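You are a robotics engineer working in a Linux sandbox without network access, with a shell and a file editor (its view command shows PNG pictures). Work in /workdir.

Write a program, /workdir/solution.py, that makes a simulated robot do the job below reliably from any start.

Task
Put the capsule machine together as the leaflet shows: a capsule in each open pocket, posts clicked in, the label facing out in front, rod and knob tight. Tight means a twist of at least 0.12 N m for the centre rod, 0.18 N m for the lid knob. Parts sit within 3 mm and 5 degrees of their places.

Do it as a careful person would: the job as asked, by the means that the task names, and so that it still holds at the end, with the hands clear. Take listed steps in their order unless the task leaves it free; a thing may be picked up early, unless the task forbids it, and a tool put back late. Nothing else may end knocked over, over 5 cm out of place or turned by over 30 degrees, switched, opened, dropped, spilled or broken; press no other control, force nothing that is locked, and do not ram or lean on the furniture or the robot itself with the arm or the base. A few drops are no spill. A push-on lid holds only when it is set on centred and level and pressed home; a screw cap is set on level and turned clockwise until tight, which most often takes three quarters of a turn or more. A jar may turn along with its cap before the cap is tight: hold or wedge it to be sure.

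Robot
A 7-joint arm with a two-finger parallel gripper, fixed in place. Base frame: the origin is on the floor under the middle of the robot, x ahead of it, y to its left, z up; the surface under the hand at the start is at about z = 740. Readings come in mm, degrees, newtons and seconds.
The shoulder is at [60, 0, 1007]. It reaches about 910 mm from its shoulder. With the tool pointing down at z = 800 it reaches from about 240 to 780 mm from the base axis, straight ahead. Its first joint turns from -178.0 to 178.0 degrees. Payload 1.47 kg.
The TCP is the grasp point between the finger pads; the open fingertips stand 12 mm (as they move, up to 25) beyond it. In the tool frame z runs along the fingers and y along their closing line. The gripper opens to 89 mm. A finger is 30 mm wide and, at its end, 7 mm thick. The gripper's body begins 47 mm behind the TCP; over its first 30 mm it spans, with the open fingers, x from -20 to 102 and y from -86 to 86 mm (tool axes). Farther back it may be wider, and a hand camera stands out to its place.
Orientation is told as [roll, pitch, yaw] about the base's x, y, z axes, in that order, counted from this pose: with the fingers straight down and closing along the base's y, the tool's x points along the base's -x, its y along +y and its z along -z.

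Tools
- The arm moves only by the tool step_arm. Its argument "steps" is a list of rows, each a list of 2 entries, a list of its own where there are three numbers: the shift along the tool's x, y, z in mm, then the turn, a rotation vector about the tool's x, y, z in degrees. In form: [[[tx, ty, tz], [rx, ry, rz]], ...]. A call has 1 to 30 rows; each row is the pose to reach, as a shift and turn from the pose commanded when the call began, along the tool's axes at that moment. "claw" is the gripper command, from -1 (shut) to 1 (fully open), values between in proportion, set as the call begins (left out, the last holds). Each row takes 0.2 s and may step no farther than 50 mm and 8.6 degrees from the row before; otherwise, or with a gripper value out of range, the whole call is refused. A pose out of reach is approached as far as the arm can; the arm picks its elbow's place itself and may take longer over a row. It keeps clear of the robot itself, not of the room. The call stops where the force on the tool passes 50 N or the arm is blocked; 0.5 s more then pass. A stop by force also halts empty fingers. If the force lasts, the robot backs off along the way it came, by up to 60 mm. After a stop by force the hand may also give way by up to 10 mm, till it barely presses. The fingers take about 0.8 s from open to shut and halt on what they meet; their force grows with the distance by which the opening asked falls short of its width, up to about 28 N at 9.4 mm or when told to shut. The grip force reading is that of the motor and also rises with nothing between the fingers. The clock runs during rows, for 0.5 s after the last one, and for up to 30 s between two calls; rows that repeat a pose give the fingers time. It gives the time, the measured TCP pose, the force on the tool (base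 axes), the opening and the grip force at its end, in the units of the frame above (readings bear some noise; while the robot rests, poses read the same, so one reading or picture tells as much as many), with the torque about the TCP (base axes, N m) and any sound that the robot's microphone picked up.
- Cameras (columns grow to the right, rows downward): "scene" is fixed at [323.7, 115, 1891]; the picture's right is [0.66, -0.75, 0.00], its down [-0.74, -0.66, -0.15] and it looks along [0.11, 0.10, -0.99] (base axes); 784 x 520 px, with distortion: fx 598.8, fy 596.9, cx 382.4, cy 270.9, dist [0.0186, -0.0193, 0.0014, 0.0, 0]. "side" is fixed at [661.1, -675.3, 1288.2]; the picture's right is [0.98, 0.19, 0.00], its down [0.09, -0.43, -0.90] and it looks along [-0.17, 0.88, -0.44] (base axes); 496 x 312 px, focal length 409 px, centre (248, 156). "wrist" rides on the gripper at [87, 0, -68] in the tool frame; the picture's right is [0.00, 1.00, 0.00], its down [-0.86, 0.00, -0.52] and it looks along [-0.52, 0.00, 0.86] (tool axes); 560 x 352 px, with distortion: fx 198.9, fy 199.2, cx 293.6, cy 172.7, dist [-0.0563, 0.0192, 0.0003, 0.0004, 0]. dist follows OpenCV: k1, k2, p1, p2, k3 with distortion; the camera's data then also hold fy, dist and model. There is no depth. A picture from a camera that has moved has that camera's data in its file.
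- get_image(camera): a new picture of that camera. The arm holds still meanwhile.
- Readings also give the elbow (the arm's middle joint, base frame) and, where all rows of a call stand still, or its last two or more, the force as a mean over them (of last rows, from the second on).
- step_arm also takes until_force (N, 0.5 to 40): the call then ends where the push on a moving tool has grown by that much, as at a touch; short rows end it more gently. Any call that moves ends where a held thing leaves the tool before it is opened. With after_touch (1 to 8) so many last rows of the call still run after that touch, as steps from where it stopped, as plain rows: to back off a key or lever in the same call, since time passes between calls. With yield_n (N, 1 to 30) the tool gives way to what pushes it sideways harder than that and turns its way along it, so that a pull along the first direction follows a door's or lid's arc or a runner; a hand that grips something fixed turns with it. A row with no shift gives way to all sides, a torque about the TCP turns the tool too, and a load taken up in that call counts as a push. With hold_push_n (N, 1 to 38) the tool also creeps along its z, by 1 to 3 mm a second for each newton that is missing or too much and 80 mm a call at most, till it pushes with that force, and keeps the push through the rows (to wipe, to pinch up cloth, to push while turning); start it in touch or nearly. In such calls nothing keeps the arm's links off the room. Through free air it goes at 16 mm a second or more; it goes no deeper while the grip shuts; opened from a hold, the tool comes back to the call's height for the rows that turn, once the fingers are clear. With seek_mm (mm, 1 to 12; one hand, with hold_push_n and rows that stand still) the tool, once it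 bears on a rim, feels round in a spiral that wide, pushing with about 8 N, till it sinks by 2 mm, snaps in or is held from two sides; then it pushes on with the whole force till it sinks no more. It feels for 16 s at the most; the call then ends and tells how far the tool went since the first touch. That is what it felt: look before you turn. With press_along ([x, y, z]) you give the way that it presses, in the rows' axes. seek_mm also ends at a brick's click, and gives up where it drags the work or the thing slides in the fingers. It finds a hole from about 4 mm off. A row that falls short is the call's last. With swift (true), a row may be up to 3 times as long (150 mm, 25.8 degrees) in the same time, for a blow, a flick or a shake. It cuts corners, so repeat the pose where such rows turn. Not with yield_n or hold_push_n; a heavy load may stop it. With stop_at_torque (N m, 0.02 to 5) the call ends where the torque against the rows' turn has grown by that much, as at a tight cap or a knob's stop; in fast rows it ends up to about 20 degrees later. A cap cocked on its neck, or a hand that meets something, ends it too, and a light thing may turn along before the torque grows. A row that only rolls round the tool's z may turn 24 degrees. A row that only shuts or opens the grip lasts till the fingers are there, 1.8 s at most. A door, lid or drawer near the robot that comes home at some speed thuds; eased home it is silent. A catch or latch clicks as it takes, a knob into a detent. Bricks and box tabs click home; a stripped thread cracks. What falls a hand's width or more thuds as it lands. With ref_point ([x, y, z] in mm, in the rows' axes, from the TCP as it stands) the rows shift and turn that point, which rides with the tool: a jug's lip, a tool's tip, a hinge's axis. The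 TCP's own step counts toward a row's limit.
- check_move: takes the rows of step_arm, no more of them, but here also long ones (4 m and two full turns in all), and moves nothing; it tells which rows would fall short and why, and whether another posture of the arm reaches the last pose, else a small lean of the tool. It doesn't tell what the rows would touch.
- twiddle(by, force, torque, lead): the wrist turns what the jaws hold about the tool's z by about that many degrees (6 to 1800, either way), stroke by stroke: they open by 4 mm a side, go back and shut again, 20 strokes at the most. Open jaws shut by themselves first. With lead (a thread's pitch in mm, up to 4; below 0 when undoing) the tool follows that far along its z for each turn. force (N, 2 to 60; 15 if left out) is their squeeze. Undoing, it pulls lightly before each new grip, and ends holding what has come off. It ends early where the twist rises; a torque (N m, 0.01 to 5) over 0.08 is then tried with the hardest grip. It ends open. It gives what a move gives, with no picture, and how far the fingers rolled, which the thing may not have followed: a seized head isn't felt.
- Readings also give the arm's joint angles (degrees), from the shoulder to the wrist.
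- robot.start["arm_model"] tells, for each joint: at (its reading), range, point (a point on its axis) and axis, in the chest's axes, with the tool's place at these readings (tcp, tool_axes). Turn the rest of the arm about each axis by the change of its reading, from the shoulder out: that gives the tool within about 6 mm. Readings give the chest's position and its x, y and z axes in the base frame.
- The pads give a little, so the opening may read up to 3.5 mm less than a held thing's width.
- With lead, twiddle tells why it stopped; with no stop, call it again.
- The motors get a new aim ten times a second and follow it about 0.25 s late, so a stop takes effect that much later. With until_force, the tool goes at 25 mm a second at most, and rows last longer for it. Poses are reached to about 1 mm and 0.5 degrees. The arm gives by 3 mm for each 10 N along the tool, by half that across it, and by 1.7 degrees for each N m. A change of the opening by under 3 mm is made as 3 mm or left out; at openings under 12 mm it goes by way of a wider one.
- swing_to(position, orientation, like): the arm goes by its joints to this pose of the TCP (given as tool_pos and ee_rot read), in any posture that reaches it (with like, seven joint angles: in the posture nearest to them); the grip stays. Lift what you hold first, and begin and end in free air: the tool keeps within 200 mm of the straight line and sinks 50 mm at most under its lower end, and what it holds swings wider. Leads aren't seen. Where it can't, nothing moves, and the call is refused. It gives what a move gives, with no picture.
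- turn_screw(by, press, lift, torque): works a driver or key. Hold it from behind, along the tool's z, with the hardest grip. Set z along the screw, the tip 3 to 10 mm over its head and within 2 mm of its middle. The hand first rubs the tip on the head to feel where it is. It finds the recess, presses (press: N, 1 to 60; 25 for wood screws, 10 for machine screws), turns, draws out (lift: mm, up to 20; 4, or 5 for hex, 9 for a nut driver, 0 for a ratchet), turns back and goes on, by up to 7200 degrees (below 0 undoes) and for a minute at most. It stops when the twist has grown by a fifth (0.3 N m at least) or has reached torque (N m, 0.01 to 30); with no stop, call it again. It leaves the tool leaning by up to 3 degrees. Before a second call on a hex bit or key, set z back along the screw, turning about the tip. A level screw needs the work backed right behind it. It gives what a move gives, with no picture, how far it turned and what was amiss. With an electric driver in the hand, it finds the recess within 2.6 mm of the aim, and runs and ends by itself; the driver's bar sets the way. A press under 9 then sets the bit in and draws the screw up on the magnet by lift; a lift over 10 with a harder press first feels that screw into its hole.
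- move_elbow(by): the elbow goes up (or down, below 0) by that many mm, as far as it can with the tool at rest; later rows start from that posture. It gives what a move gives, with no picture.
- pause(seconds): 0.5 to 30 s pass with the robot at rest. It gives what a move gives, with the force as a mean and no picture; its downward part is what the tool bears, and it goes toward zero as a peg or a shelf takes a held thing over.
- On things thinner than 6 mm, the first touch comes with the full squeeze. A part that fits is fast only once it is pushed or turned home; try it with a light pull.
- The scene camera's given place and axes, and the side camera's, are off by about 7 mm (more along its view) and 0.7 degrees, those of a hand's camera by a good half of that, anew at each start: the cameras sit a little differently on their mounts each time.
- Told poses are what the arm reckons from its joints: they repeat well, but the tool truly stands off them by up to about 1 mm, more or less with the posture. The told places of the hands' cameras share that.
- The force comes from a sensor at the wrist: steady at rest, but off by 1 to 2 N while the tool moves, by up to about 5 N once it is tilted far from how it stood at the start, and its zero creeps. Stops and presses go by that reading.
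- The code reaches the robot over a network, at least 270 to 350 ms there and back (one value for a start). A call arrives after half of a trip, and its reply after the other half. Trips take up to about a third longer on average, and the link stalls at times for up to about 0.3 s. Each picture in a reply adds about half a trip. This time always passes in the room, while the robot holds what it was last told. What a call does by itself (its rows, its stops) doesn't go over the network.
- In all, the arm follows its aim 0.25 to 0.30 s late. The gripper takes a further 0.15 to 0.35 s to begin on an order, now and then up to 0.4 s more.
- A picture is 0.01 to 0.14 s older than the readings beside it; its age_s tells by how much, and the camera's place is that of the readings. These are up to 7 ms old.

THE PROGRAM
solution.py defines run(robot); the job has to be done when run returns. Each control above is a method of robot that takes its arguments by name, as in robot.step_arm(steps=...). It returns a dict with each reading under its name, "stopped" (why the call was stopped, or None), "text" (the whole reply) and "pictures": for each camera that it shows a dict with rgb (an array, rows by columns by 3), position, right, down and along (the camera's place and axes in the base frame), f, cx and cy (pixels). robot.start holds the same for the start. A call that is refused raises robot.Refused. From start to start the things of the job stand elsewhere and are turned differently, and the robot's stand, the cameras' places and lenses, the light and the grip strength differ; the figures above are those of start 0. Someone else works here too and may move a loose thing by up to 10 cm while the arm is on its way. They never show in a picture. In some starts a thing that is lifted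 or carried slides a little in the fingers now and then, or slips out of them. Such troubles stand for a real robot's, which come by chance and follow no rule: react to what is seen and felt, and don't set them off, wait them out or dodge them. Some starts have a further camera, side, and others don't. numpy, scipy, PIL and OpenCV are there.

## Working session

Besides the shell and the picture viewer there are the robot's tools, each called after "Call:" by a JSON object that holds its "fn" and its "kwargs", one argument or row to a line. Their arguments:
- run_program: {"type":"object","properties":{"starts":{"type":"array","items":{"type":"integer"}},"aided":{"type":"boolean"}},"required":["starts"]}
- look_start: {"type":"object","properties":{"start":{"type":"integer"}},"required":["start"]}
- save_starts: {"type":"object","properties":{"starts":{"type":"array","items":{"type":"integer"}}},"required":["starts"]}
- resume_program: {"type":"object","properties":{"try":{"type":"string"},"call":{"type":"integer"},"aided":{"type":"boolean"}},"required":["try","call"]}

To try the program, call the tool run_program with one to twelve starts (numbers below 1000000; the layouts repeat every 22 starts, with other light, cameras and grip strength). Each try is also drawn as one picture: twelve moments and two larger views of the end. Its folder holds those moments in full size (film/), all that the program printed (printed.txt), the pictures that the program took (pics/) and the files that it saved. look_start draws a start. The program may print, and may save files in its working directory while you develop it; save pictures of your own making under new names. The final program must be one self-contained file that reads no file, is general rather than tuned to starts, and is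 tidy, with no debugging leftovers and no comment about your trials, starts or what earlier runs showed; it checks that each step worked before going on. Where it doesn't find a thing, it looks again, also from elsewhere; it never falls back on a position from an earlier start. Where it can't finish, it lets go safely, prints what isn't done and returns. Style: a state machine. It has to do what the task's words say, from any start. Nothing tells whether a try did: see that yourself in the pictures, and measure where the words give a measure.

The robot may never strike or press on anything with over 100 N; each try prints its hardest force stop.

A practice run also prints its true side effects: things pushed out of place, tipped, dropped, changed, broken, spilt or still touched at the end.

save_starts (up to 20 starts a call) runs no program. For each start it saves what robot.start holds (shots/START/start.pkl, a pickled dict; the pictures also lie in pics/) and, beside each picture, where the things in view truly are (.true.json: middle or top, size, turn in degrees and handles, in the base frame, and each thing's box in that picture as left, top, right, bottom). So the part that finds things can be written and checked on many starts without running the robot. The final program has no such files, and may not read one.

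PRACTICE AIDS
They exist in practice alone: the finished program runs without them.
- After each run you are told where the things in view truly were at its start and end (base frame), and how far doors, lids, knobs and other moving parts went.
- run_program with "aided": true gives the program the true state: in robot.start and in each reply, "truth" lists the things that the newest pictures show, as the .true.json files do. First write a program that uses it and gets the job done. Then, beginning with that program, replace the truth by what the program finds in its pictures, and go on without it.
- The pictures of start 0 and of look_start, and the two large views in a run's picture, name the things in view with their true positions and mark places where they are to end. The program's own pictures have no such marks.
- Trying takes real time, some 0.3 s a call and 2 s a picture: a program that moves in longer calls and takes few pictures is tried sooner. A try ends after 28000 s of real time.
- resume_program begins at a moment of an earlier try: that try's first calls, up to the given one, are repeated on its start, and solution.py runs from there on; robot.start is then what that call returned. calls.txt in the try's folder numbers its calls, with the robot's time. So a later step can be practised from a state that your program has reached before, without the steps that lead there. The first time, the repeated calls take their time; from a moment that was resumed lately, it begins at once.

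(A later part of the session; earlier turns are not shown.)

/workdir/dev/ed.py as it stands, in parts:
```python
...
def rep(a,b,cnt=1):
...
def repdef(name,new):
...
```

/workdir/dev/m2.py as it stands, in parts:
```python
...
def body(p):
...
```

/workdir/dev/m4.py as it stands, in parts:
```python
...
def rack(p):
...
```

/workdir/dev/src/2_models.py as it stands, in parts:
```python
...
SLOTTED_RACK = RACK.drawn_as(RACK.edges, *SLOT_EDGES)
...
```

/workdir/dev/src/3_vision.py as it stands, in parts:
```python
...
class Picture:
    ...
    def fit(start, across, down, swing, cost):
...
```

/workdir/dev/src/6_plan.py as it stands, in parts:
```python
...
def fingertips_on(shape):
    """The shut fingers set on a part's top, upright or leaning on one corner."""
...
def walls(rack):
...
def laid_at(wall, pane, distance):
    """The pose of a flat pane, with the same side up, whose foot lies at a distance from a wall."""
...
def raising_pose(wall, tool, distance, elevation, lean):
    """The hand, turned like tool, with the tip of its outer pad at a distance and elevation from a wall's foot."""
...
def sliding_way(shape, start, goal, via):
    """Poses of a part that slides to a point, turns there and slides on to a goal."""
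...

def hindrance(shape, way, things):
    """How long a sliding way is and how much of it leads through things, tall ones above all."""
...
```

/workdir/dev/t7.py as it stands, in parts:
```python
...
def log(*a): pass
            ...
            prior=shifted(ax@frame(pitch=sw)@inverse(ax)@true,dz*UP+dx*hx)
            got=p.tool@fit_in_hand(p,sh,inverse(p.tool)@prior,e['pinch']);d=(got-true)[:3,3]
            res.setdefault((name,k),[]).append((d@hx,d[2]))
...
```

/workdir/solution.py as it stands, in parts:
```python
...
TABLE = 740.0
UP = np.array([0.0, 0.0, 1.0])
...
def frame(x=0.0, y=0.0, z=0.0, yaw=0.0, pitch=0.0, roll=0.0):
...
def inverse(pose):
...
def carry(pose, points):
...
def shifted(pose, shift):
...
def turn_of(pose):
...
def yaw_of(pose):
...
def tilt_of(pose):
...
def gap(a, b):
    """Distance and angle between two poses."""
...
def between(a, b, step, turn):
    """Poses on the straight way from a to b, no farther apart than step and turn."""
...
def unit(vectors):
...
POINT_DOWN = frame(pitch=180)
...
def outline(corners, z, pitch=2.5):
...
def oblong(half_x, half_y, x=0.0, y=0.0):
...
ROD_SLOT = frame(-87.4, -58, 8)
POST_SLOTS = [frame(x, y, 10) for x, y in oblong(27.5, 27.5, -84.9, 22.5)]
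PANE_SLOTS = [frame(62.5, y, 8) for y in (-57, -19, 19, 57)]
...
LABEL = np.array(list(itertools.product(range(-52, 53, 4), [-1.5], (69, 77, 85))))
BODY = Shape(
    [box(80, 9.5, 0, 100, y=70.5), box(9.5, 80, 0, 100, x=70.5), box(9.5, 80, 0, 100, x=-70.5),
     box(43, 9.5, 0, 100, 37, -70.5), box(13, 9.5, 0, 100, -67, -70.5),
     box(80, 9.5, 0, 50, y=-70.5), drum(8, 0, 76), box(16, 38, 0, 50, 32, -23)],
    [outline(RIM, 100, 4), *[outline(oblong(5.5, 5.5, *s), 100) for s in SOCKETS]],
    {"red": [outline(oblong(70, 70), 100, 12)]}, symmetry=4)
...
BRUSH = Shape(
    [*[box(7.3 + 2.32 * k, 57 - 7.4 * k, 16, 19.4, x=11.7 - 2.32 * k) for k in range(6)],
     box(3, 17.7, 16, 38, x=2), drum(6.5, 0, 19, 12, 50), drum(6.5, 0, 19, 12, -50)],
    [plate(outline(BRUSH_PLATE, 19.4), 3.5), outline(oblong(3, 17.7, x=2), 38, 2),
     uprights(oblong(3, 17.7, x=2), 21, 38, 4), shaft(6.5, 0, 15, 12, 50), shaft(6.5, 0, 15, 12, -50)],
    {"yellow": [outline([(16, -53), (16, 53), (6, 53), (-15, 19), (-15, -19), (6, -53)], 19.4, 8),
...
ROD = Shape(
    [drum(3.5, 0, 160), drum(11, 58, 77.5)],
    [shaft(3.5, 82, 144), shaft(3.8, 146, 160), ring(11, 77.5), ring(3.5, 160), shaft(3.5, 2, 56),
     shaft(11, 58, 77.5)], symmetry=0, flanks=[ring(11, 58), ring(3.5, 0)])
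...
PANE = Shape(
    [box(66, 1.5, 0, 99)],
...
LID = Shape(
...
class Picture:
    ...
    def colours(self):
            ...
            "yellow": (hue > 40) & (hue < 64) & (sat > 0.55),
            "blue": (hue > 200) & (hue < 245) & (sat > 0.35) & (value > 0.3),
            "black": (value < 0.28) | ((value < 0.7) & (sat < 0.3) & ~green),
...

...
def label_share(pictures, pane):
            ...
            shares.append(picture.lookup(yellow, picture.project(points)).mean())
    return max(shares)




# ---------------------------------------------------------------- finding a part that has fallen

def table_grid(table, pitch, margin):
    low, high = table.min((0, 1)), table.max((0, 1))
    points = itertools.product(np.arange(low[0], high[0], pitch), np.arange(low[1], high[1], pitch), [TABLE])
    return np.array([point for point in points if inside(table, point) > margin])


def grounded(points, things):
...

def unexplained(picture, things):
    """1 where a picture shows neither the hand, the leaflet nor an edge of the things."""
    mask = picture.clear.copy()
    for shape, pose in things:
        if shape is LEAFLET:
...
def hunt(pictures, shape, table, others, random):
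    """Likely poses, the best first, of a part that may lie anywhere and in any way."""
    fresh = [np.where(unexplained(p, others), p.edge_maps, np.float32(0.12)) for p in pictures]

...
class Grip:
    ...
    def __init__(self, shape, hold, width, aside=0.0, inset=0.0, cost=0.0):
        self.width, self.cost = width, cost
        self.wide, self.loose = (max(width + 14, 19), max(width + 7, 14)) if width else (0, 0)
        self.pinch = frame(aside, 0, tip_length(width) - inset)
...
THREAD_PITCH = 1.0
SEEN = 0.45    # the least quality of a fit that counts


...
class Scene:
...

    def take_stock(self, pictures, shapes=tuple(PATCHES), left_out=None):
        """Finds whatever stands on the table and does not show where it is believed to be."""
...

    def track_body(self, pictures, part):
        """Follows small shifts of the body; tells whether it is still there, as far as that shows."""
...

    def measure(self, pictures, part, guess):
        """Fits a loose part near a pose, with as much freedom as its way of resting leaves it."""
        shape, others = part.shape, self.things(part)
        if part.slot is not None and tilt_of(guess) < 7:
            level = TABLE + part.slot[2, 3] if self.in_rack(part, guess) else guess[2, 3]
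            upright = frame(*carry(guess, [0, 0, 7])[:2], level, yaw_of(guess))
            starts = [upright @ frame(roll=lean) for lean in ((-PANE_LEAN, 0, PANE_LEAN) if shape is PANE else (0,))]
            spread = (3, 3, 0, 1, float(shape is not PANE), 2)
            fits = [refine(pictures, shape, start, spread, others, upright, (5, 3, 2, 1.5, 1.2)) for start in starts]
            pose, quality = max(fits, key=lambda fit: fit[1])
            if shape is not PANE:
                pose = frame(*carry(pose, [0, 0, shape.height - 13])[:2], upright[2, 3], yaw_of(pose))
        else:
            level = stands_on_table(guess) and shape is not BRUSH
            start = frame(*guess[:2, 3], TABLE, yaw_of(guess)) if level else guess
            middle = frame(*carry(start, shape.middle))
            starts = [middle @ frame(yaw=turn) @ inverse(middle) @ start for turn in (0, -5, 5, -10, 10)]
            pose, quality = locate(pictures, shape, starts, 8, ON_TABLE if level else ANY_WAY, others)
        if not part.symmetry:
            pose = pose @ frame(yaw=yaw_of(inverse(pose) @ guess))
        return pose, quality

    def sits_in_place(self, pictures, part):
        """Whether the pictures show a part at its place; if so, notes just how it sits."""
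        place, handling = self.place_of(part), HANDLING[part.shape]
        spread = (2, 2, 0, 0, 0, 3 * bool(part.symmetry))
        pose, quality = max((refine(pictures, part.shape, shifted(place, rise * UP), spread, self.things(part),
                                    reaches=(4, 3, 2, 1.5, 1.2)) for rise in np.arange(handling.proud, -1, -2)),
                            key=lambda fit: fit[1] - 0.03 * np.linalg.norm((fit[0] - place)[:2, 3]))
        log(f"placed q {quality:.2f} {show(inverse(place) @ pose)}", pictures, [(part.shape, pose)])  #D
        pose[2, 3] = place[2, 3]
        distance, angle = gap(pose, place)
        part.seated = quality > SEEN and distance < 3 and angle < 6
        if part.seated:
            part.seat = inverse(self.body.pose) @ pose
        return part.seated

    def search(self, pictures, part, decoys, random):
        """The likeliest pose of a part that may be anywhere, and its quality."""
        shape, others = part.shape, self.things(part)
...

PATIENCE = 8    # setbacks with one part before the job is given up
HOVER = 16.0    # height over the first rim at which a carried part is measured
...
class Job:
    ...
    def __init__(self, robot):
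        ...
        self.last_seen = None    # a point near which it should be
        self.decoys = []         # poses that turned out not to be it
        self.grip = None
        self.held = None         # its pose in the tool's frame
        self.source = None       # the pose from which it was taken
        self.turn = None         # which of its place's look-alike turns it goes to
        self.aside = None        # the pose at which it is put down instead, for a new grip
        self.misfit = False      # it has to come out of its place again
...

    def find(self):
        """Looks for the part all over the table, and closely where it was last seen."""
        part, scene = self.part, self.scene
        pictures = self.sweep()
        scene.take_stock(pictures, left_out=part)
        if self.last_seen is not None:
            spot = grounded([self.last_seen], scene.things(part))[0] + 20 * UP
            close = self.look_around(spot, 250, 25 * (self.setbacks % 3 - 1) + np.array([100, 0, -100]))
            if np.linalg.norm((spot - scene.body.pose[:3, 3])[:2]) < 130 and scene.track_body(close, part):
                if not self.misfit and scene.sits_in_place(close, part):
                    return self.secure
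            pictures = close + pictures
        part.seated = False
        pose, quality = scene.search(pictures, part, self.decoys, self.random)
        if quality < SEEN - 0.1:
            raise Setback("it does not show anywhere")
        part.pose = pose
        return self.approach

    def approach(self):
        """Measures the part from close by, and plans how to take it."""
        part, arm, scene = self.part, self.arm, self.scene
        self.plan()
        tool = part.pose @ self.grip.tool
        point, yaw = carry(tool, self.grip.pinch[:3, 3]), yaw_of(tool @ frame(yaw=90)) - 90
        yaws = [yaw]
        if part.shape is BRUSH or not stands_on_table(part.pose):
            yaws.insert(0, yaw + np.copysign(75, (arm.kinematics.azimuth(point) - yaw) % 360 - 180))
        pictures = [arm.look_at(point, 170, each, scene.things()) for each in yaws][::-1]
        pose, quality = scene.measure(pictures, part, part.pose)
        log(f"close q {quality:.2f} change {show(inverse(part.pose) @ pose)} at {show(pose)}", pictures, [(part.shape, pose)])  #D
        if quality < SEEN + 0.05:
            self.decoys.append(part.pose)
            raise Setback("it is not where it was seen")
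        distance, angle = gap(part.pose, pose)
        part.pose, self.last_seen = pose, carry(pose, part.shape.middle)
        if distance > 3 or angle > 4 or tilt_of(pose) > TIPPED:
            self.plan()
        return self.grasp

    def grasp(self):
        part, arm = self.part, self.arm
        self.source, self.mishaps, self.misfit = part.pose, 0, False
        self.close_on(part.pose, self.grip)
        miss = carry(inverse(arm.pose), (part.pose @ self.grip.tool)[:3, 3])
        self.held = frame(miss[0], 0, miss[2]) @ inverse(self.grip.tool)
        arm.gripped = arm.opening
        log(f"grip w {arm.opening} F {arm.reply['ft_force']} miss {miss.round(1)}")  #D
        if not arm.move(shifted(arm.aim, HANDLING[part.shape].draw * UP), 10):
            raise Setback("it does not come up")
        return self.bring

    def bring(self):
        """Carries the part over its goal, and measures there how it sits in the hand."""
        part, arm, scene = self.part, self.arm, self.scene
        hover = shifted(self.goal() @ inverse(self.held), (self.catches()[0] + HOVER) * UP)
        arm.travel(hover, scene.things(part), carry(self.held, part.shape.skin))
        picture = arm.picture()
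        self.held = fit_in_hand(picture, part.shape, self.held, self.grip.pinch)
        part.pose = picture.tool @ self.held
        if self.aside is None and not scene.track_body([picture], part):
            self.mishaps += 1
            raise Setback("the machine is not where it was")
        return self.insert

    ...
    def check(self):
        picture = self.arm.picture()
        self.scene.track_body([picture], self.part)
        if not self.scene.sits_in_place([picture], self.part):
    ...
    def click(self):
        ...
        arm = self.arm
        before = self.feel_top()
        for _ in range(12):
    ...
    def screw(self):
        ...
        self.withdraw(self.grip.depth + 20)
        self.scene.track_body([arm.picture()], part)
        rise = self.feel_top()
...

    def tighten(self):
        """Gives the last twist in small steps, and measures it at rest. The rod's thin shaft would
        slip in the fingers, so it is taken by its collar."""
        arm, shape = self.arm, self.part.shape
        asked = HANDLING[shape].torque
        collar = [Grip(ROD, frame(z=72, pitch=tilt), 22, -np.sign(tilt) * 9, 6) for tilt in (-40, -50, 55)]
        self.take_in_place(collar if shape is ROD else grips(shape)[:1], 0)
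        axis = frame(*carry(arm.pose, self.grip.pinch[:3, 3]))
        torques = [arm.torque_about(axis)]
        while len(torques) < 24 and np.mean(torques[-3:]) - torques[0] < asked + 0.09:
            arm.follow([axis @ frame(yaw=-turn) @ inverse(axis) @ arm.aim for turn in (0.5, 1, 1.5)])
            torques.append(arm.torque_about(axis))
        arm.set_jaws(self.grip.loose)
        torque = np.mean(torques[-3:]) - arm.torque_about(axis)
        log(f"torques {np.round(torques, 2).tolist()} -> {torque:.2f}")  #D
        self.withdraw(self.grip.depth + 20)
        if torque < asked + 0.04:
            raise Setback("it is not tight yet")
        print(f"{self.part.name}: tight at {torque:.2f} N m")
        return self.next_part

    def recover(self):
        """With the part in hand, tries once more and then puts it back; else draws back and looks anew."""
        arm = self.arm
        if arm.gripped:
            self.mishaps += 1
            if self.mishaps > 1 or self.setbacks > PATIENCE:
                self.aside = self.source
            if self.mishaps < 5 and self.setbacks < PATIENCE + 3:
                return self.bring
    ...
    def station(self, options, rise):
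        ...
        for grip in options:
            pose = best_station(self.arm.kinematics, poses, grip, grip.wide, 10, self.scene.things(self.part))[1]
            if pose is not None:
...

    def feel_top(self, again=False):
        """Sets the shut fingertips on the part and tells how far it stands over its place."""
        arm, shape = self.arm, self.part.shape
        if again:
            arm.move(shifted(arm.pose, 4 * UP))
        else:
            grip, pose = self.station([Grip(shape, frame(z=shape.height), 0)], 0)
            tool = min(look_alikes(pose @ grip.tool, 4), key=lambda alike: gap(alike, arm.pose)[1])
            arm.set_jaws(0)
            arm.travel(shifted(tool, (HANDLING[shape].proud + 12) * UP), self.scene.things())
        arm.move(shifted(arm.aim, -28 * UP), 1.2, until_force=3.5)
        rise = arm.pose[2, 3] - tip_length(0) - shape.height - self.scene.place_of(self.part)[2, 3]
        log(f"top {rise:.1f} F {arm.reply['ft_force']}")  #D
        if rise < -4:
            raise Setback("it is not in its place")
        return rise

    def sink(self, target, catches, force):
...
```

```bash
cd /workdir/dev; python3 - <<'E'
from ed import *
rep("oblong(27.5, 27.5, -84.9, 22.5)","oblong(27.5, 27.5, -85.2, 22.5)")
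rep("(max(width + 14, 19), max(width + 7, 14)) if width else (0, 0)","(width + 11 + 3 * (width > 4), max(width + 7, 14)) if width else (0, 0)")
rep('''            "blue": (hue''','''            "straw": (hue > 47) & (hue < 80) & (sat > 0.22) & (sat <= 0.55),
            "blue": (hue''')
rep('''    return max(shares)
''','''    return max(shares)


def label_match(pictures, pane):
    """How well the label shows where a pose has it: bright from the front and dull from behind."""
    total, points = 0.0, carry(pane, LABEL)
    for picture in pictures:
        front = -unit(picture.pose[:3, 3] - points.mean(0)) @ pane[:3, 1]
        bright, dull = (picture.lookup(picture.colours[colour] & picture.clear, picture.project(points)).mean()
                        for colour in ("yellow", "straw"))
        total += abs(front) * (bright + dull) + front * (3 * bright - dull)
    return total
''')
repdef('take_stock','''
    def put(self, thing, pose):
        """Notes a thing's new pose; what stands in the rack goes along with it."""
        if thing is self.rack and thing.pose is not None:
            pose = min(look_alikes(pose, 2), key=lambda alike: gap(alike, thing.pose)[1])
            for rider in self.riders(thing):
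                rider.pose = pose @ inverse(thing.pose) @ rider.pose
        thing.pose = pose

    def take_stock(self, pictures, shapes=tuple(PATCHES), left_out=None):
        """Finds whatever stands on the table and does not show where it is believed to be."""
        for shape, thing in itertools.product(shapes, self.everything):
            if thing.shape is not shape or thing.seated or thing is left_out or (shape is BODY and self.is_covered()):
                continue
            others, needed = self.things(thing, left_out, *self.riders(thing)), SEEN
            if thing.pose is not None:
                views = by_view(pictures, thing.pose[:3, 3])
                pose, quality = locate(views, shape, [thing.pose], 6, others=others) if views else (thing.pose, 1.0)
                if quality > SEEN:
                    self.put(thing, thing.pose if thing is self.body and gap(pose, thing.pose)[0] < 2 else pose)
                    continue
                needed = max(SEEN, quality + 0.2)
            found = sightings(pictures, shape, self.table, others)
            log(f"stock {thing.name} {show(found[0][0]) if found else None} q {[round(q, 2) for _, q in found[:3]]}")  #D
            if found and found[0][1] > needed:
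                self.put(thing, facing_front(pictures, found[0][0]) if thing is self.body else found[0][0])

    def is_covered(self):
        return any(part.seated for part in self.parts if part.shape is LID)
''')
repdef('track_body','''
    def track(self, thing, pictures, part):
        """Follows small shifts of the body or the rack; tells whether it is still there, as far as that shows."""
        if self.is_covered() or (part.shape is LID and len(pictures) == 1):
            return True
        pose, quality = refine(pictures, BODY if thing is self.body else SLOTTED_RACK, thing.pose,
                               (2, 2, 0, 0, 0, 1), self.things(thing), reaches=(5, 3, 2, 1.5, 1.2))
        log(f"body q {quality:.2f} {thing.name} {show(inverse(thing.pose) @ pose)}")  #D
        if quality > SEEN:
            self.put(thing, pose)
        return quality > SEEN or len(by_view(pictures, thing.pose[:3, 3] + thing.shape.height * UP)) == 0
''')
repdef('measure','''
    def measure(self, pictures, part, guess):
        """Fits a loose part near a pose, with as much freedom as its way of resting leaves it."""
        shape, others = part.shape, self.things(part)
        if part.slot is not None and tilt_of(guess) < 7:
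            level = TABLE + part.slot[2, 3] if self.in_rack(part, guess) else guess[2, 3]
            foot = frame(*carry(guess, [0, 0, 7])[:2], level + 7, yaw_of(guess))
            if shape is PANE:
                leaning = [foot @ frame(roll=lean) @ frame(z=-7) for lean in np.arange(-6.5, 6.6, 0.5)]
                starts, spread = search(pictures[0], shape, leaning, 1, 8), (2, 0.7, 0, 1, 0, 1)
            else:
                starts, spread = search(pictures[0], shape, [foot @ frame(z=-7)], 9), (3, 3, 0, 1, 1, 2)
            pose, quality = max((refine(pictures, shape, start, spread, others, foot, (2, 1.5, 1.2, 1.2))
                                 for start in starts), key=lambda fit: fit[1], default=(guess, 0.0))
            if shape is not PANE:
                pose = frame(*carry(pose, [0, 0, shape.height - 13])[:2], level, yaw_of(pose))
        else:
            level = stands_on_table(guess) and shape is not BRUSH
            start = frame(*guess[:2, 3], TABLE, yaw_of(guess)) if level else guess
            middle = frame(*carry(start, shape.middle))
            starts = [middle @ frame(yaw=turn) @ inverse(middle) @ start for turn in (0, -5, 5, -10, 10)]
            pose, quality = locate(pictures, shape, starts, 8, ON_TABLE if level else ANY_WAY, others)
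        if len(pictures) > 1:
            free = refine(pictures, shape, pose, (4, 4, 4, 3, 3, 3), others, reaches=(5, 4, 3, 2, 1.5, 1.2))
            pose, quality = free if free[1] > max(quality + 0.15, SURE) else (pose, quality)
        if not part.symmetry:
            pose = pose @ frame(yaw=yaw_of(inverse(pose) @ guess))
        return pose, quality
''')
rep("SEEN = 0.45    # the least quality of a fit that counts\n","SEEN = 0.45    # the least quality of a fit that counts where a thing is expected\nSURE = 0.6     # and where it is not\n")
repdef('in_rack','''
    def slots_for(self, part):
        return [self.rack.pose @ p.slot for p in self.parts if p.shape is part.shape and p.slot is not None]

    def in_rack(self, part, pose):
        return tilt_of(pose) < 9 and any(gap(pose, slot)[0] < 6 for slot in self.slots_for(part))

    def free_slots(self, part):
        taken = [rider.pose for rider in self.riders(self.rack) if rider is not part]
        return [slot for slot in self.slots_for(part) if all(gap(slot, pose)[0] > 6 for pose in taken)]
''')
repdef('sits_in_place','''
    def sits_in_place(self, pictures, part):
        """Whether the pictures show a part at its place; if so, notes just how it sits."""
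        place, proud = self.place_of(part), HANDLING[part.shape].proud
        spread, others = (2, 2, 0, 0, 0, 3 * bool(part.symmetry)), self.things(part)
        starts = [shifted(place, rise * UP) for rise in np.linspace(proud, 0, int(proud / 2) + 1)]
        starts += search(pictures[0], part.shape, starts, 3)
        pose, quality = max((refine(pictures, part.shape, start, spread, others) for start in starts),
                            key=lambda fit: fit[1] - 0.03 * np.linalg.norm((fit[0] - place)[:2, 3]))
        log(f"placed q {quality:.2f} {show(inverse(place) @ pose)}", pictures, [(part.shape, pose)])  #D
        pose[2, 3] = place[2, 3]
        distance, angle = gap(pose, place)
        part.seated = quality > SEEN and distance < 3 + bool(proud) and angle < 6
        if part.seated:
            part.seat, part.pose = inverse(self.body.pose) @ pose, pose
        return part.seated
''')
rep('''    def search(self, pictures, part, decoys, random):''','''    def seek(self, pictures, part, decoys, random):''')
repdef('seek','''
    def likeliest(self, pictures, part, guesses, decoys):
        """The best fit near any of guesses. Edges of other things don't count, nor do poses within them."""
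        shape, others = part.shape, self.things(part)
        masks = {picture: unexplained(picture, others, self.table) for picture in pictures}
        best = None, 0.0
        for guess in guesses:
            views = by_view(pictures, carry(guess, shape.middle))[:3]
            if not views:
                continue
            pose, quality = self.measure(views, part, guess)
            points = [carry(pose, visible_edges(p, shape, pose, others)[0]) for p in views]
            own = np.concatenate([p.lookup(masks[p], p.project(shown)) for p, shown in zip(views, points)])
            skin = carry(pose, shape.skin)
            support = min(distance_to(skin, others, 30).min(), skin[:, 2].min() - TABLE)
            quality *= min(1.0, own.sum() / (0.5 * len(own) + 10)) * np.interp(support, [-6, -2, 8, 20], [0.3, 1, 1, 0.3])
            quality *= 0.7 ** sum(np.linalg.norm(carry(pose, shape.middle) - decoy) < 10 for decoy in decoys)
            best = max(best, (pose, quality), key=lambda fit: fit[1])
        return best

    def seek(self, pictures, part, decoys, random):
        """The likeliest pose of a part that may be anywhere, and its quality."""
        for rider in self.riders(self.rack):
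            views = by_view(pictures, carry(rider.pose, rider.shape.middle))[:3]
            pose, quality = self.measure(views, rider, rider.pose) if views and rider is not part else (None, 0.0)
            if quality > SEEN and self.in_rack(rider, pose):
                rider.pose = pose
        shape, others = part.shape, self.things(part)
        guesses = [shifted(self.place_of(part), HANDLING[shape].proud * UP), *self.free_slots(part)]
        if part.pose is not None:
            guesses.append(part.pose)
        if part.slot is None:
            guesses += [pose for pose, _ in sightings(pictures, shape, self.table, others)[:3]]
        pose, quality = self.likeliest(pictures, part, guesses, decoys)
        if quality < 0.75:
            hunted = self.likeliest(pictures, part, hunt(pictures, shape, self.table, others, random), decoys)
            pose, quality = hunted if hunted[1] > quality + 0.05 else (pose, quality)
        log(f"search {quality:.2f} {pose is not None and show(pose)}", pictures, [(shape, pose)] * (pose is not None))  #D
        return pose, quality

    def way_round(self, pictures, part):
        """Which way round a found part lies, and the quality of the fit."""
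        pose, quality = self.likeliest(pictures, part, flips(part.shape, part.pose), [])
        if part.shape is PANE and pose is not None:
            worth = (lambda flip: label_match(pictures, flip)) if part.symmetry == 1 else (lambda flip: flip[2, 2])
            pose = max(flips(PANE, pose), key=worth)
        log(f"confirm {quality:.2f} {pose is not None and show(pose)}", pictures, [(part.shape, pose)] * (pose is not None))  #D
        return pose, quality
''')
rep('''def unexplained(picture, things):
    """1 where a picture shows neither the hand, the leaflet nor an edge of the things."""
    mask = picture.clear.copy()
''','''def unexplained(picture, things, table):
    """1 where a picture shows neither the hand, the leaflet nor an edge of the table or of the things."""
    mask = picture.clear.copy()
    rim = carry(inverse(picture.pose), outline(list(table[:, 0]), TABLE, 1)[:, :3])
    for pixel in picture.pixels(rim[rim[:, 2] > 50]):
        cv2.circle(mask, np.round(pixel).astype(int).tolist(), 3, 0, -1)
''')
rep("unexplained(p, others), p.edge_maps","unexplained(p, others, table), p.edge_maps")
repdef('find','''
    def find(self):
        """Looks for the part all over the table and where it was last seen, then closely at what is found."""
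        part, scene = self.part, self.scene
        wide = self.sweep()
        scene.take_stock(wide, left_out=part)
        close = [] if self.last_seen is None else self.look_closely()
        if self.sits_right(close):
            return self.secure
        part.pose, quality = scene.seek(close + wide, part, self.decoys, self.random)
        if quality < SEEN - 0.1:
            part.pose = None
            raise Setback("it does not show anywhere")
        middle = carry(part.pose, part.shape.middle)
        if not close or np.linalg.norm((middle - self.last_seen)[:2]) > 50:
            before, self.last_seen = self.last_seen, middle
            close = self.look_closely()
            self.last_seen = before
            if self.sits_right(close):
                return self.secure
        part.pose, quality = scene.way_round(close, part)
        if quality < SURE - 0.025 * self.setbacks:
            part.pose = None
            self.decoys.append(middle)
            raise Setback("what looked like it is something else")
        self.last_seen = middle
        return self.approach
''')
rep('''        self.plan()
        tool = part.pose @ self.grip.tool
''','''        if not self.plan(grips(part.shape)):
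            return self.slide
        tool = part.pose @ self.grip.tool
''')
rep('''        pose, quality = scene.measure(pictures, part, part.pose)
        log(f"close''','''        if scene.in_rack(part, part.pose):
            scene.track(scene.rack, pictures, part)
        pose, quality = scene.measure(pictures, part, part.pose)
        log(f"close''')
rep('''        if quality < SEEN + 0.05:
            self.decoys.append(part.pose)
            raise''','''        if quality < SEEN + 0.05 - 0.03 * self.setbacks:
            raise''')
rep('''        if distance > 3 or angle > 4 or tilt_of(pose) > TIPPED:
            self.plan()
        return self.grasp
''','''        if (distance > 3 or angle > 4 or tilt_of(pose) > TIPPED) and not self.plan(grips(part.shape)):
            return self.slide
        return self.grasp

    def slide(self):
        """Draws a part that cannot be gripped along by its top: a flat pane to the rack, others into the open."""
        part, arm, scene = self.part, self.arm, self.scene
        shape, others = part.shape, scene.things(part)
        middle = carry(part.pose, shape.middle)
        spots = free_spots(scene.table, arm.kinematics.shoulder, others, middle, 8)
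        is_flat = shape is PANE and abs(part.pose[2, 1]) > 0.7
        if is_flat:
            turns = [flip for flip in flips(PANE, part.pose) if flip[2, 1] * part.pose[2, 1] > 0][:part.symmetry]
            options = list(itertools.product(filter(self.can_raise_at, walls(scene.rack.pose)), turns))
            for wall, pose in options:
                offset = inverse(laid_at(wall, pose, 6)) @ pose
                if (abs(offset[:3, 3]) < (20, 4, 12)).all() and abs(turn_of(offset)).max() < 7:
                    part.pose, self.wall = pose, wall @ frame(carry(inverse(wall), middle)[0])
                    return self.raise_pane
            ways = [sliding_way(shape, pose, laid_at(wall, pose, 6), via) for wall, pose in options
                    for via in (middle, carry(wall, [0, -95, 0]), *spots)]
        else:
            goals = [shifted(part.pose, 70 * unit((spot - middle)[:2])) for spot in spots]
            ways = [sliding_way(shape, part.pose, goal, middle) for goal in goals]
        skin = carry(part.pose, shape.skin)
        top = middle + 2 * UP if is_flat else skin[skin[:, 2] > skin[:, 2].max() - 3].mean(0)
        opening = 60 * is_flat
        for way in sorted(ways, key=lambda each: hindrance(shape, each, others))[:6]:
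            tools = pressing_way(arm.kinematics, way @ inverse(way[0]), top, opening, others)
            if tools is not None:
                break
        else:
            raise Setback("there is no way to grip it")
        log(f"slide {len(way)} hindrance {hindrance(shape, way, others)} to {show(way[-1])}")  #D
        arm.set_jaws(opening)
        arm.travel(shifted(tools[0], 30 * UP), scene.things())
        arm.move(shifted(tools[0], -6 * UP), 2, until_force=3)
        for first in range(1, len(tools), 30):
            rows = [shifted(tool, (arm.aim - tool)[2, 3] * UP) for tool in tools[first:first + 30]]
            arm.follow(rows, hold_push_n=4)
            log(f"slid {gap(arm.pose, rows[-1])} F {arm.reply['ft_force']}")  #D
        part.pose, self.last_seen = way[-1], carry(way[-1], shape.middle)
        self.withdraw(30)
        raise Setback("it was slid to where it can be gripped")

    def raise_pane(self):
        """Pushes a flat pane against the rack, lifts its top edge with one pad and shuts the fingers on it."""
        part, arm, scene, wall = self.part, self.arm, self.scene, self.wall
        things = scene.things()
        part.pose = wall @ RAISED_PANE @ frame(yaw=180 * (part.pose[2, 1] < 0))
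        if not self.plan(grips(PANE)[:2]):
            raise Setback("there is no way to raise it")
        tool = part.pose @ self.grip.tool
        outside = raising_pose(wall, tool, 125, 0, RAISING_WAY[0][2])
        arm.set_jaws(RAISING_OPENING)
        arm.travel(shifted(outside, 12 * UP), things)
        arm.move(shifted(outside, -3 * UP), 0.6, until_force=1.5)
        level = arm.pose[2, 3] + 0.2
        way = [raising_pose(wall, tool, *station) for station in RAISING_WAY]
        for pose in (outside, way[0]):
            pose[2, 3] = level
        arm.move(outside)
        arm.move(way[0], 2, until_force=8)
        log(f"pushed {carry(inverse(wall), arm.pose[:3, 3]).round(1)} F {arm.reply['ft_force']}", [arm.picture()])  #D
        arm.follow([row for a, b in zip(way, [*way[1:], tool]) for row in between(a, b, 3, 2)], until_force=15)
        log(f"raised {gap(arm.pose, tool)} F {arm.reply['ft_force']}", [arm.picture()], [(PANE, part.pose)])  #D
        self.shut_on(self.grip)
        return self.lift
''')
repdef('grasp','''
    def grasp(self):
        self.close_on(self.part.pose, self.grip)
        return self.lift

    def lift(self):
        part, arm = self.part, self.arm
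        self.source, self.mishaps, self.misfit = part.pose, 0, False
        miss = carry(inverse(arm.pose), (part.pose @ self.grip.tool)[:3, 3])
        self.held = self.first_held = frame(miss[0], 0, miss[2]) @ inverse(self.grip.tool)
        arm.gripped = arm.opening
        log(f"grip w {arm.opening} F {arm.reply['ft_force']} miss {miss.round(1)}")  #D
        if not arm.move(shifted(arm.aim, HANDLING[part.shape].draw * UP), 10):
            raise Setback("it does not come up")
        return self.bring
''')
rep('''        self.held = None         # its pose in the tool's frame
''','''        self.held = None         # its pose in the tool's frame
        self.first_held = None   # the same as the fingers shut
        self.wall = None         # the side of the rack at which a flat pane lies
''')
rep("fit_in_hand(picture, part.shape, self.held, self.grip.pinch)","fit_in_hand(picture, part.shape, self.first_held, self.grip.pinch, 0.7 if self.mishaps else 2)")
rep('''        if self.aside is None and not scene.track_body([picture], part):
            self.mishaps += 1
            raise Setback("the machine is not where it was")
''','''        if self.aside is None and not scene.track(scene.body, [picture], part):
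            self.mishaps += 1
            raise Setback("the machine is not where it was")
        if self.aside is not None and scene.in_rack(part, self.aside):
            slot = inverse(scene.rack.pose) @ self.aside
            scene.track(scene.rack, [picture], part)
            self.aside = scene.rack.pose @ slot
''')
rep("self.scene.track_body([picture], self.part)","self.scene.track(self.scene.body, [picture], self.part)")
rep("self.scene.track_body([arm.picture()], part)","self.scene.track(self.scene.body, [arm.picture()], part)")
repdef('tighten','''
    def tighten(self):
        """Gives the last twist in small steps, and measures it at rest. The rod's thin shaft would
        slip in the fingers, so it is taken by its collar."""
        arm, shape = self.arm, self.part.shape
        asked = HANDLING[shape].torque
        collar = [Grip(ROD, frame(z=72, pitch=tilt), 22, -np.sign(tilt) * 9, 6) for tilt in (-40, -50, 55)]
        self.grip, pose = self.station(collar if shape is ROD else grips(shape)[:9], 0)
        self.reach_round(pose, self.grip)
        axis = frame(*carry(arm.pose, self.grip.pinch[:3, 3]))
        zero, torques = arm.torque_about(axis), [0.0]
        self.shut_on(self.grip)
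        while len(torques) < 30 and min(torques[-2:]) < asked + 0.06 and torques[-1] < asked + 0.12:
            arm.follow([axis @ frame(yaw=-turn) @ inverse(axis) @ arm.aim for turn in (0.5, 1, 1)])
            torques.append(arm.torque_about(axis) - zero)
        arm.set_jaws(self.grip.loose)
        torque = max(torques) - max(arm.torque_about(axis) - zero, 0)
        log(f"torques {np.round(torques, 2).tolist()} zero {zero:.2f} {arm.torque_about(axis):.2f} -> {torque:.2f}")  #D
        self.withdraw(self.grip.depth + 20)
        if torque < asked + 0.03:
            raise Setback("it is not tight yet")
        print(f"{self.part.name}: tight at {torque:.2f} N m")
        return self.next_part
''')
rep('''            if self.mishaps > 1 or self.setbacks > PATIENCE:
                self.aside = self.source
''','''            if self.mishaps > 1 or self.setbacks > PATIENCE:
                self.aside = self.resting_place()
''')
repdef('plan','''
    def look_closely(self):
        spot = grounded([self.last_seen], self.scene.things(self.part))[0] + 20 * UP
        return self.look_around(spot, 250, 25 * (self.setbacks % 3 - 1) + np.array([100, 0, -100]))

    def sits_right(self, pictures):
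        """Whether close pictures show the part in its place after all."""
        part, scene = self.part, self.scene
        part.seated = False
        views = [p for p in pictures if np.linalg.norm((p.pose - scene.place_of(part))[:2, 3]) < 170]
        return (len(views) > 1 and scene.track(scene.body, views, part)
                and not self.misfit and scene.sits_in_place(views, part))

    def stopovers(self):
        """Lists of poses at which the part may be put down, the handiest kind first."""
        part, scene = self.part, self.scene
        yield [pose for slot in scene.free_slots(part) for pose in look_alikes(slot, part.shape.symmetry)]
        points = free_spots(scene.table, self.arm.kinematics.shoulder, scene.things(part), part.pose[:3, 3])
        sides = [frame(pitch=pitch, roll=roll) for pitch, roll in ((90, 0), (-90, 0), (0, 90), (0, -90))]
        for attitudes in ([np.eye(4)] * (part.slot is None), sides * (part.shape is not PANE)):
            yield [laid_on(part.shape, point, frame(yaw=yaw) @ attitude)
                   for point, yaw, attitude in itertools.product(points, range(0, 360, 45), attitudes)]

    def plan(self, options):
        """Chooses a grip that leads to the part's place or, failing that, to a spot for a new grip."""
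        part, scene, handling = self.part, self.scene, HANDLING[self.part.shape]
        sources, place = look_alikes(part.pose, part.symmetry), scene.place_of(part)

        def choice(targets, rise):
            return choose_grip(self.arm.kinematics, part.shape, options, sources, targets, rise, scene.things(part))

        direct = choice(look_alikes(place, part.symmetry), handling.catches[0] + HOVER)
        detours = (choice(targets, handling.draw + 5) for targets in self.stopovers() if targets)
        chosen = direct or next(filter(None, detours), None)
        if chosen:
            self.grip, part.pose, target = chosen
            self.turn, self.aside = inverse(place) @ target, None if direct else target
        return bool(chosen)

    def resting_place(self):
        """Where to put down a part that does not go in; after a failure there, anywhere in the open."""
        part, scene, kinematics = self.part, self.scene, self.arm.kinematics
        others, rise = scene.things(part), HANDLING[part.shape].draw + 5
        for poses in itertools.islice(filter(None, self.stopovers()), self.mishaps // 4, None):
            pose = best_station(kinematics, poses, self.grip, self.grip.loose, rise, others)[1]
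            if pose is not None:
                return pose
        return laid_on(part.shape, free_spots(scene.table, kinematics.shoulder, others, part.pose[:3, 3])[0], self.source)

    def can_raise_at(self, wall):
        grip, scene = grips(PANE)[0], self.scene
        raised = look_alikes(wall @ RAISED_PANE, 2)
        ground = carry(wall, [[x, y, 5] for x, y in itertools.product((-70, 0, 70), (-20, -80, -140))])
        return (min(inside(scene.table, point) for point in ground) > 10
                and distance_to(ground, scene.things(self.part, scene.rack)).min() > 30
                and best_station(self.arm.kinematics, raised, grip, RAISING_OPENING, -60, scene.things(self.part))[1]
                is not None)
''')
repdef('close_on','''
    def reach_round(self, pose, grip):
        """Slides the open fingers onto a part at a pose."""
        arm, tool = self.arm, pose @ grip.tool
        arm.set_jaws(grip.wide)
        arm.travel(tool @ frame(z=-grip.depth - 12), self.scene.things())
        if not arm.move(tool, 4, until_force=6) and gap(arm.pose, tool)[0] > 3:
            raise Setback("the fingers ran into something")

    def shut_on(self, grip):
        self.arm.set_jaws(0)
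        if abs(self.arm.opening - grip.width) > 1.5 + 0.05 * grip.width:
            raise Setback(f"the fingers shut to {self.arm.opening} mm instead of {grip.width} mm")

    def close_on(self, pose, grip):
        self.reach_round(pose, grip)
        self.shut_on(grip)
''')
repdef('feel_top','''
    def feel_top(self, again=False):
        """Sets the shut fingertips on the part and tells how far it stands over its place."""
        arm, shape = self.arm, self.part.shape
        if again:
            arm.move(shifted(arm.pose, 4 * UP))
        else:
            self.grip, pose = self.station(fingertips_on(shape), 0)
            arm.set_jaws(0)
            arm.travel(shifted(pose @ self.grip.tool, (HANDLING[shape].proud + 8) * UP), self.scene.things())
        arm.move(shifted(arm.aim, -24 * UP), 1.2, until_force=3.5)
        rise = (arm.pose @ self.grip.pinch - self.scene.place_of(self.part))[2, 3] - shape.height
        log(f"top {rise:.1f} F {arm.reply['ft_force']} lean {tilt_of(arm.pose @ POINT_DOWN):.0f}")  #D
        if rise < -4:
            raise Setback("it is not in its place")
        return rise
''')
rep("grip, grip.wide, 10, self.scene.things(self.part))[1]","grip, grip.wide, 15, self.scene.things(self.part))[1]")
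rep('''def hindrance(''','''def pressing_way(kinematics, moves, point, opening, things):
    """Tool poses that keep the fingertips on a point of a sliding part, with the most room; None if there are none."""
    best = 0.0, None
    for yaw in range(0, 360, 30):
        tools = moves @ frame(*point, yaw) @ POINT_DOWN @ frame(z=-tip_length(opening))
        joints, margins = kinematics.solve(tools)
        if margins.min() > 0 and abs(np.diff(joints[:, 6])).max() < 90:
            room = room_for(hand(opening).skin, frame(z=3) @ tools, things)
            best = max(best, (room.mean() * (room.min() > 0), tools), key=lambda entry: entry[0])
    return best[1]


def hindrance(''')
rep("self.decoys = []         # poses that turned out not to be it","self.decoys = []         # points at which something else looked like it")
rep("PATIENCE = 8 ","PATIENCE = 10 ")
E
sed -i "s/e\['pinch'\])/e['pinch'],2)/" t7.py
cd ..; python3 dev/build.py final && python3 -m pyflakes solution.py; grep -n "track_body" solution.py
```

```text
2065 lines
python3.13: No module named pyflakes
```

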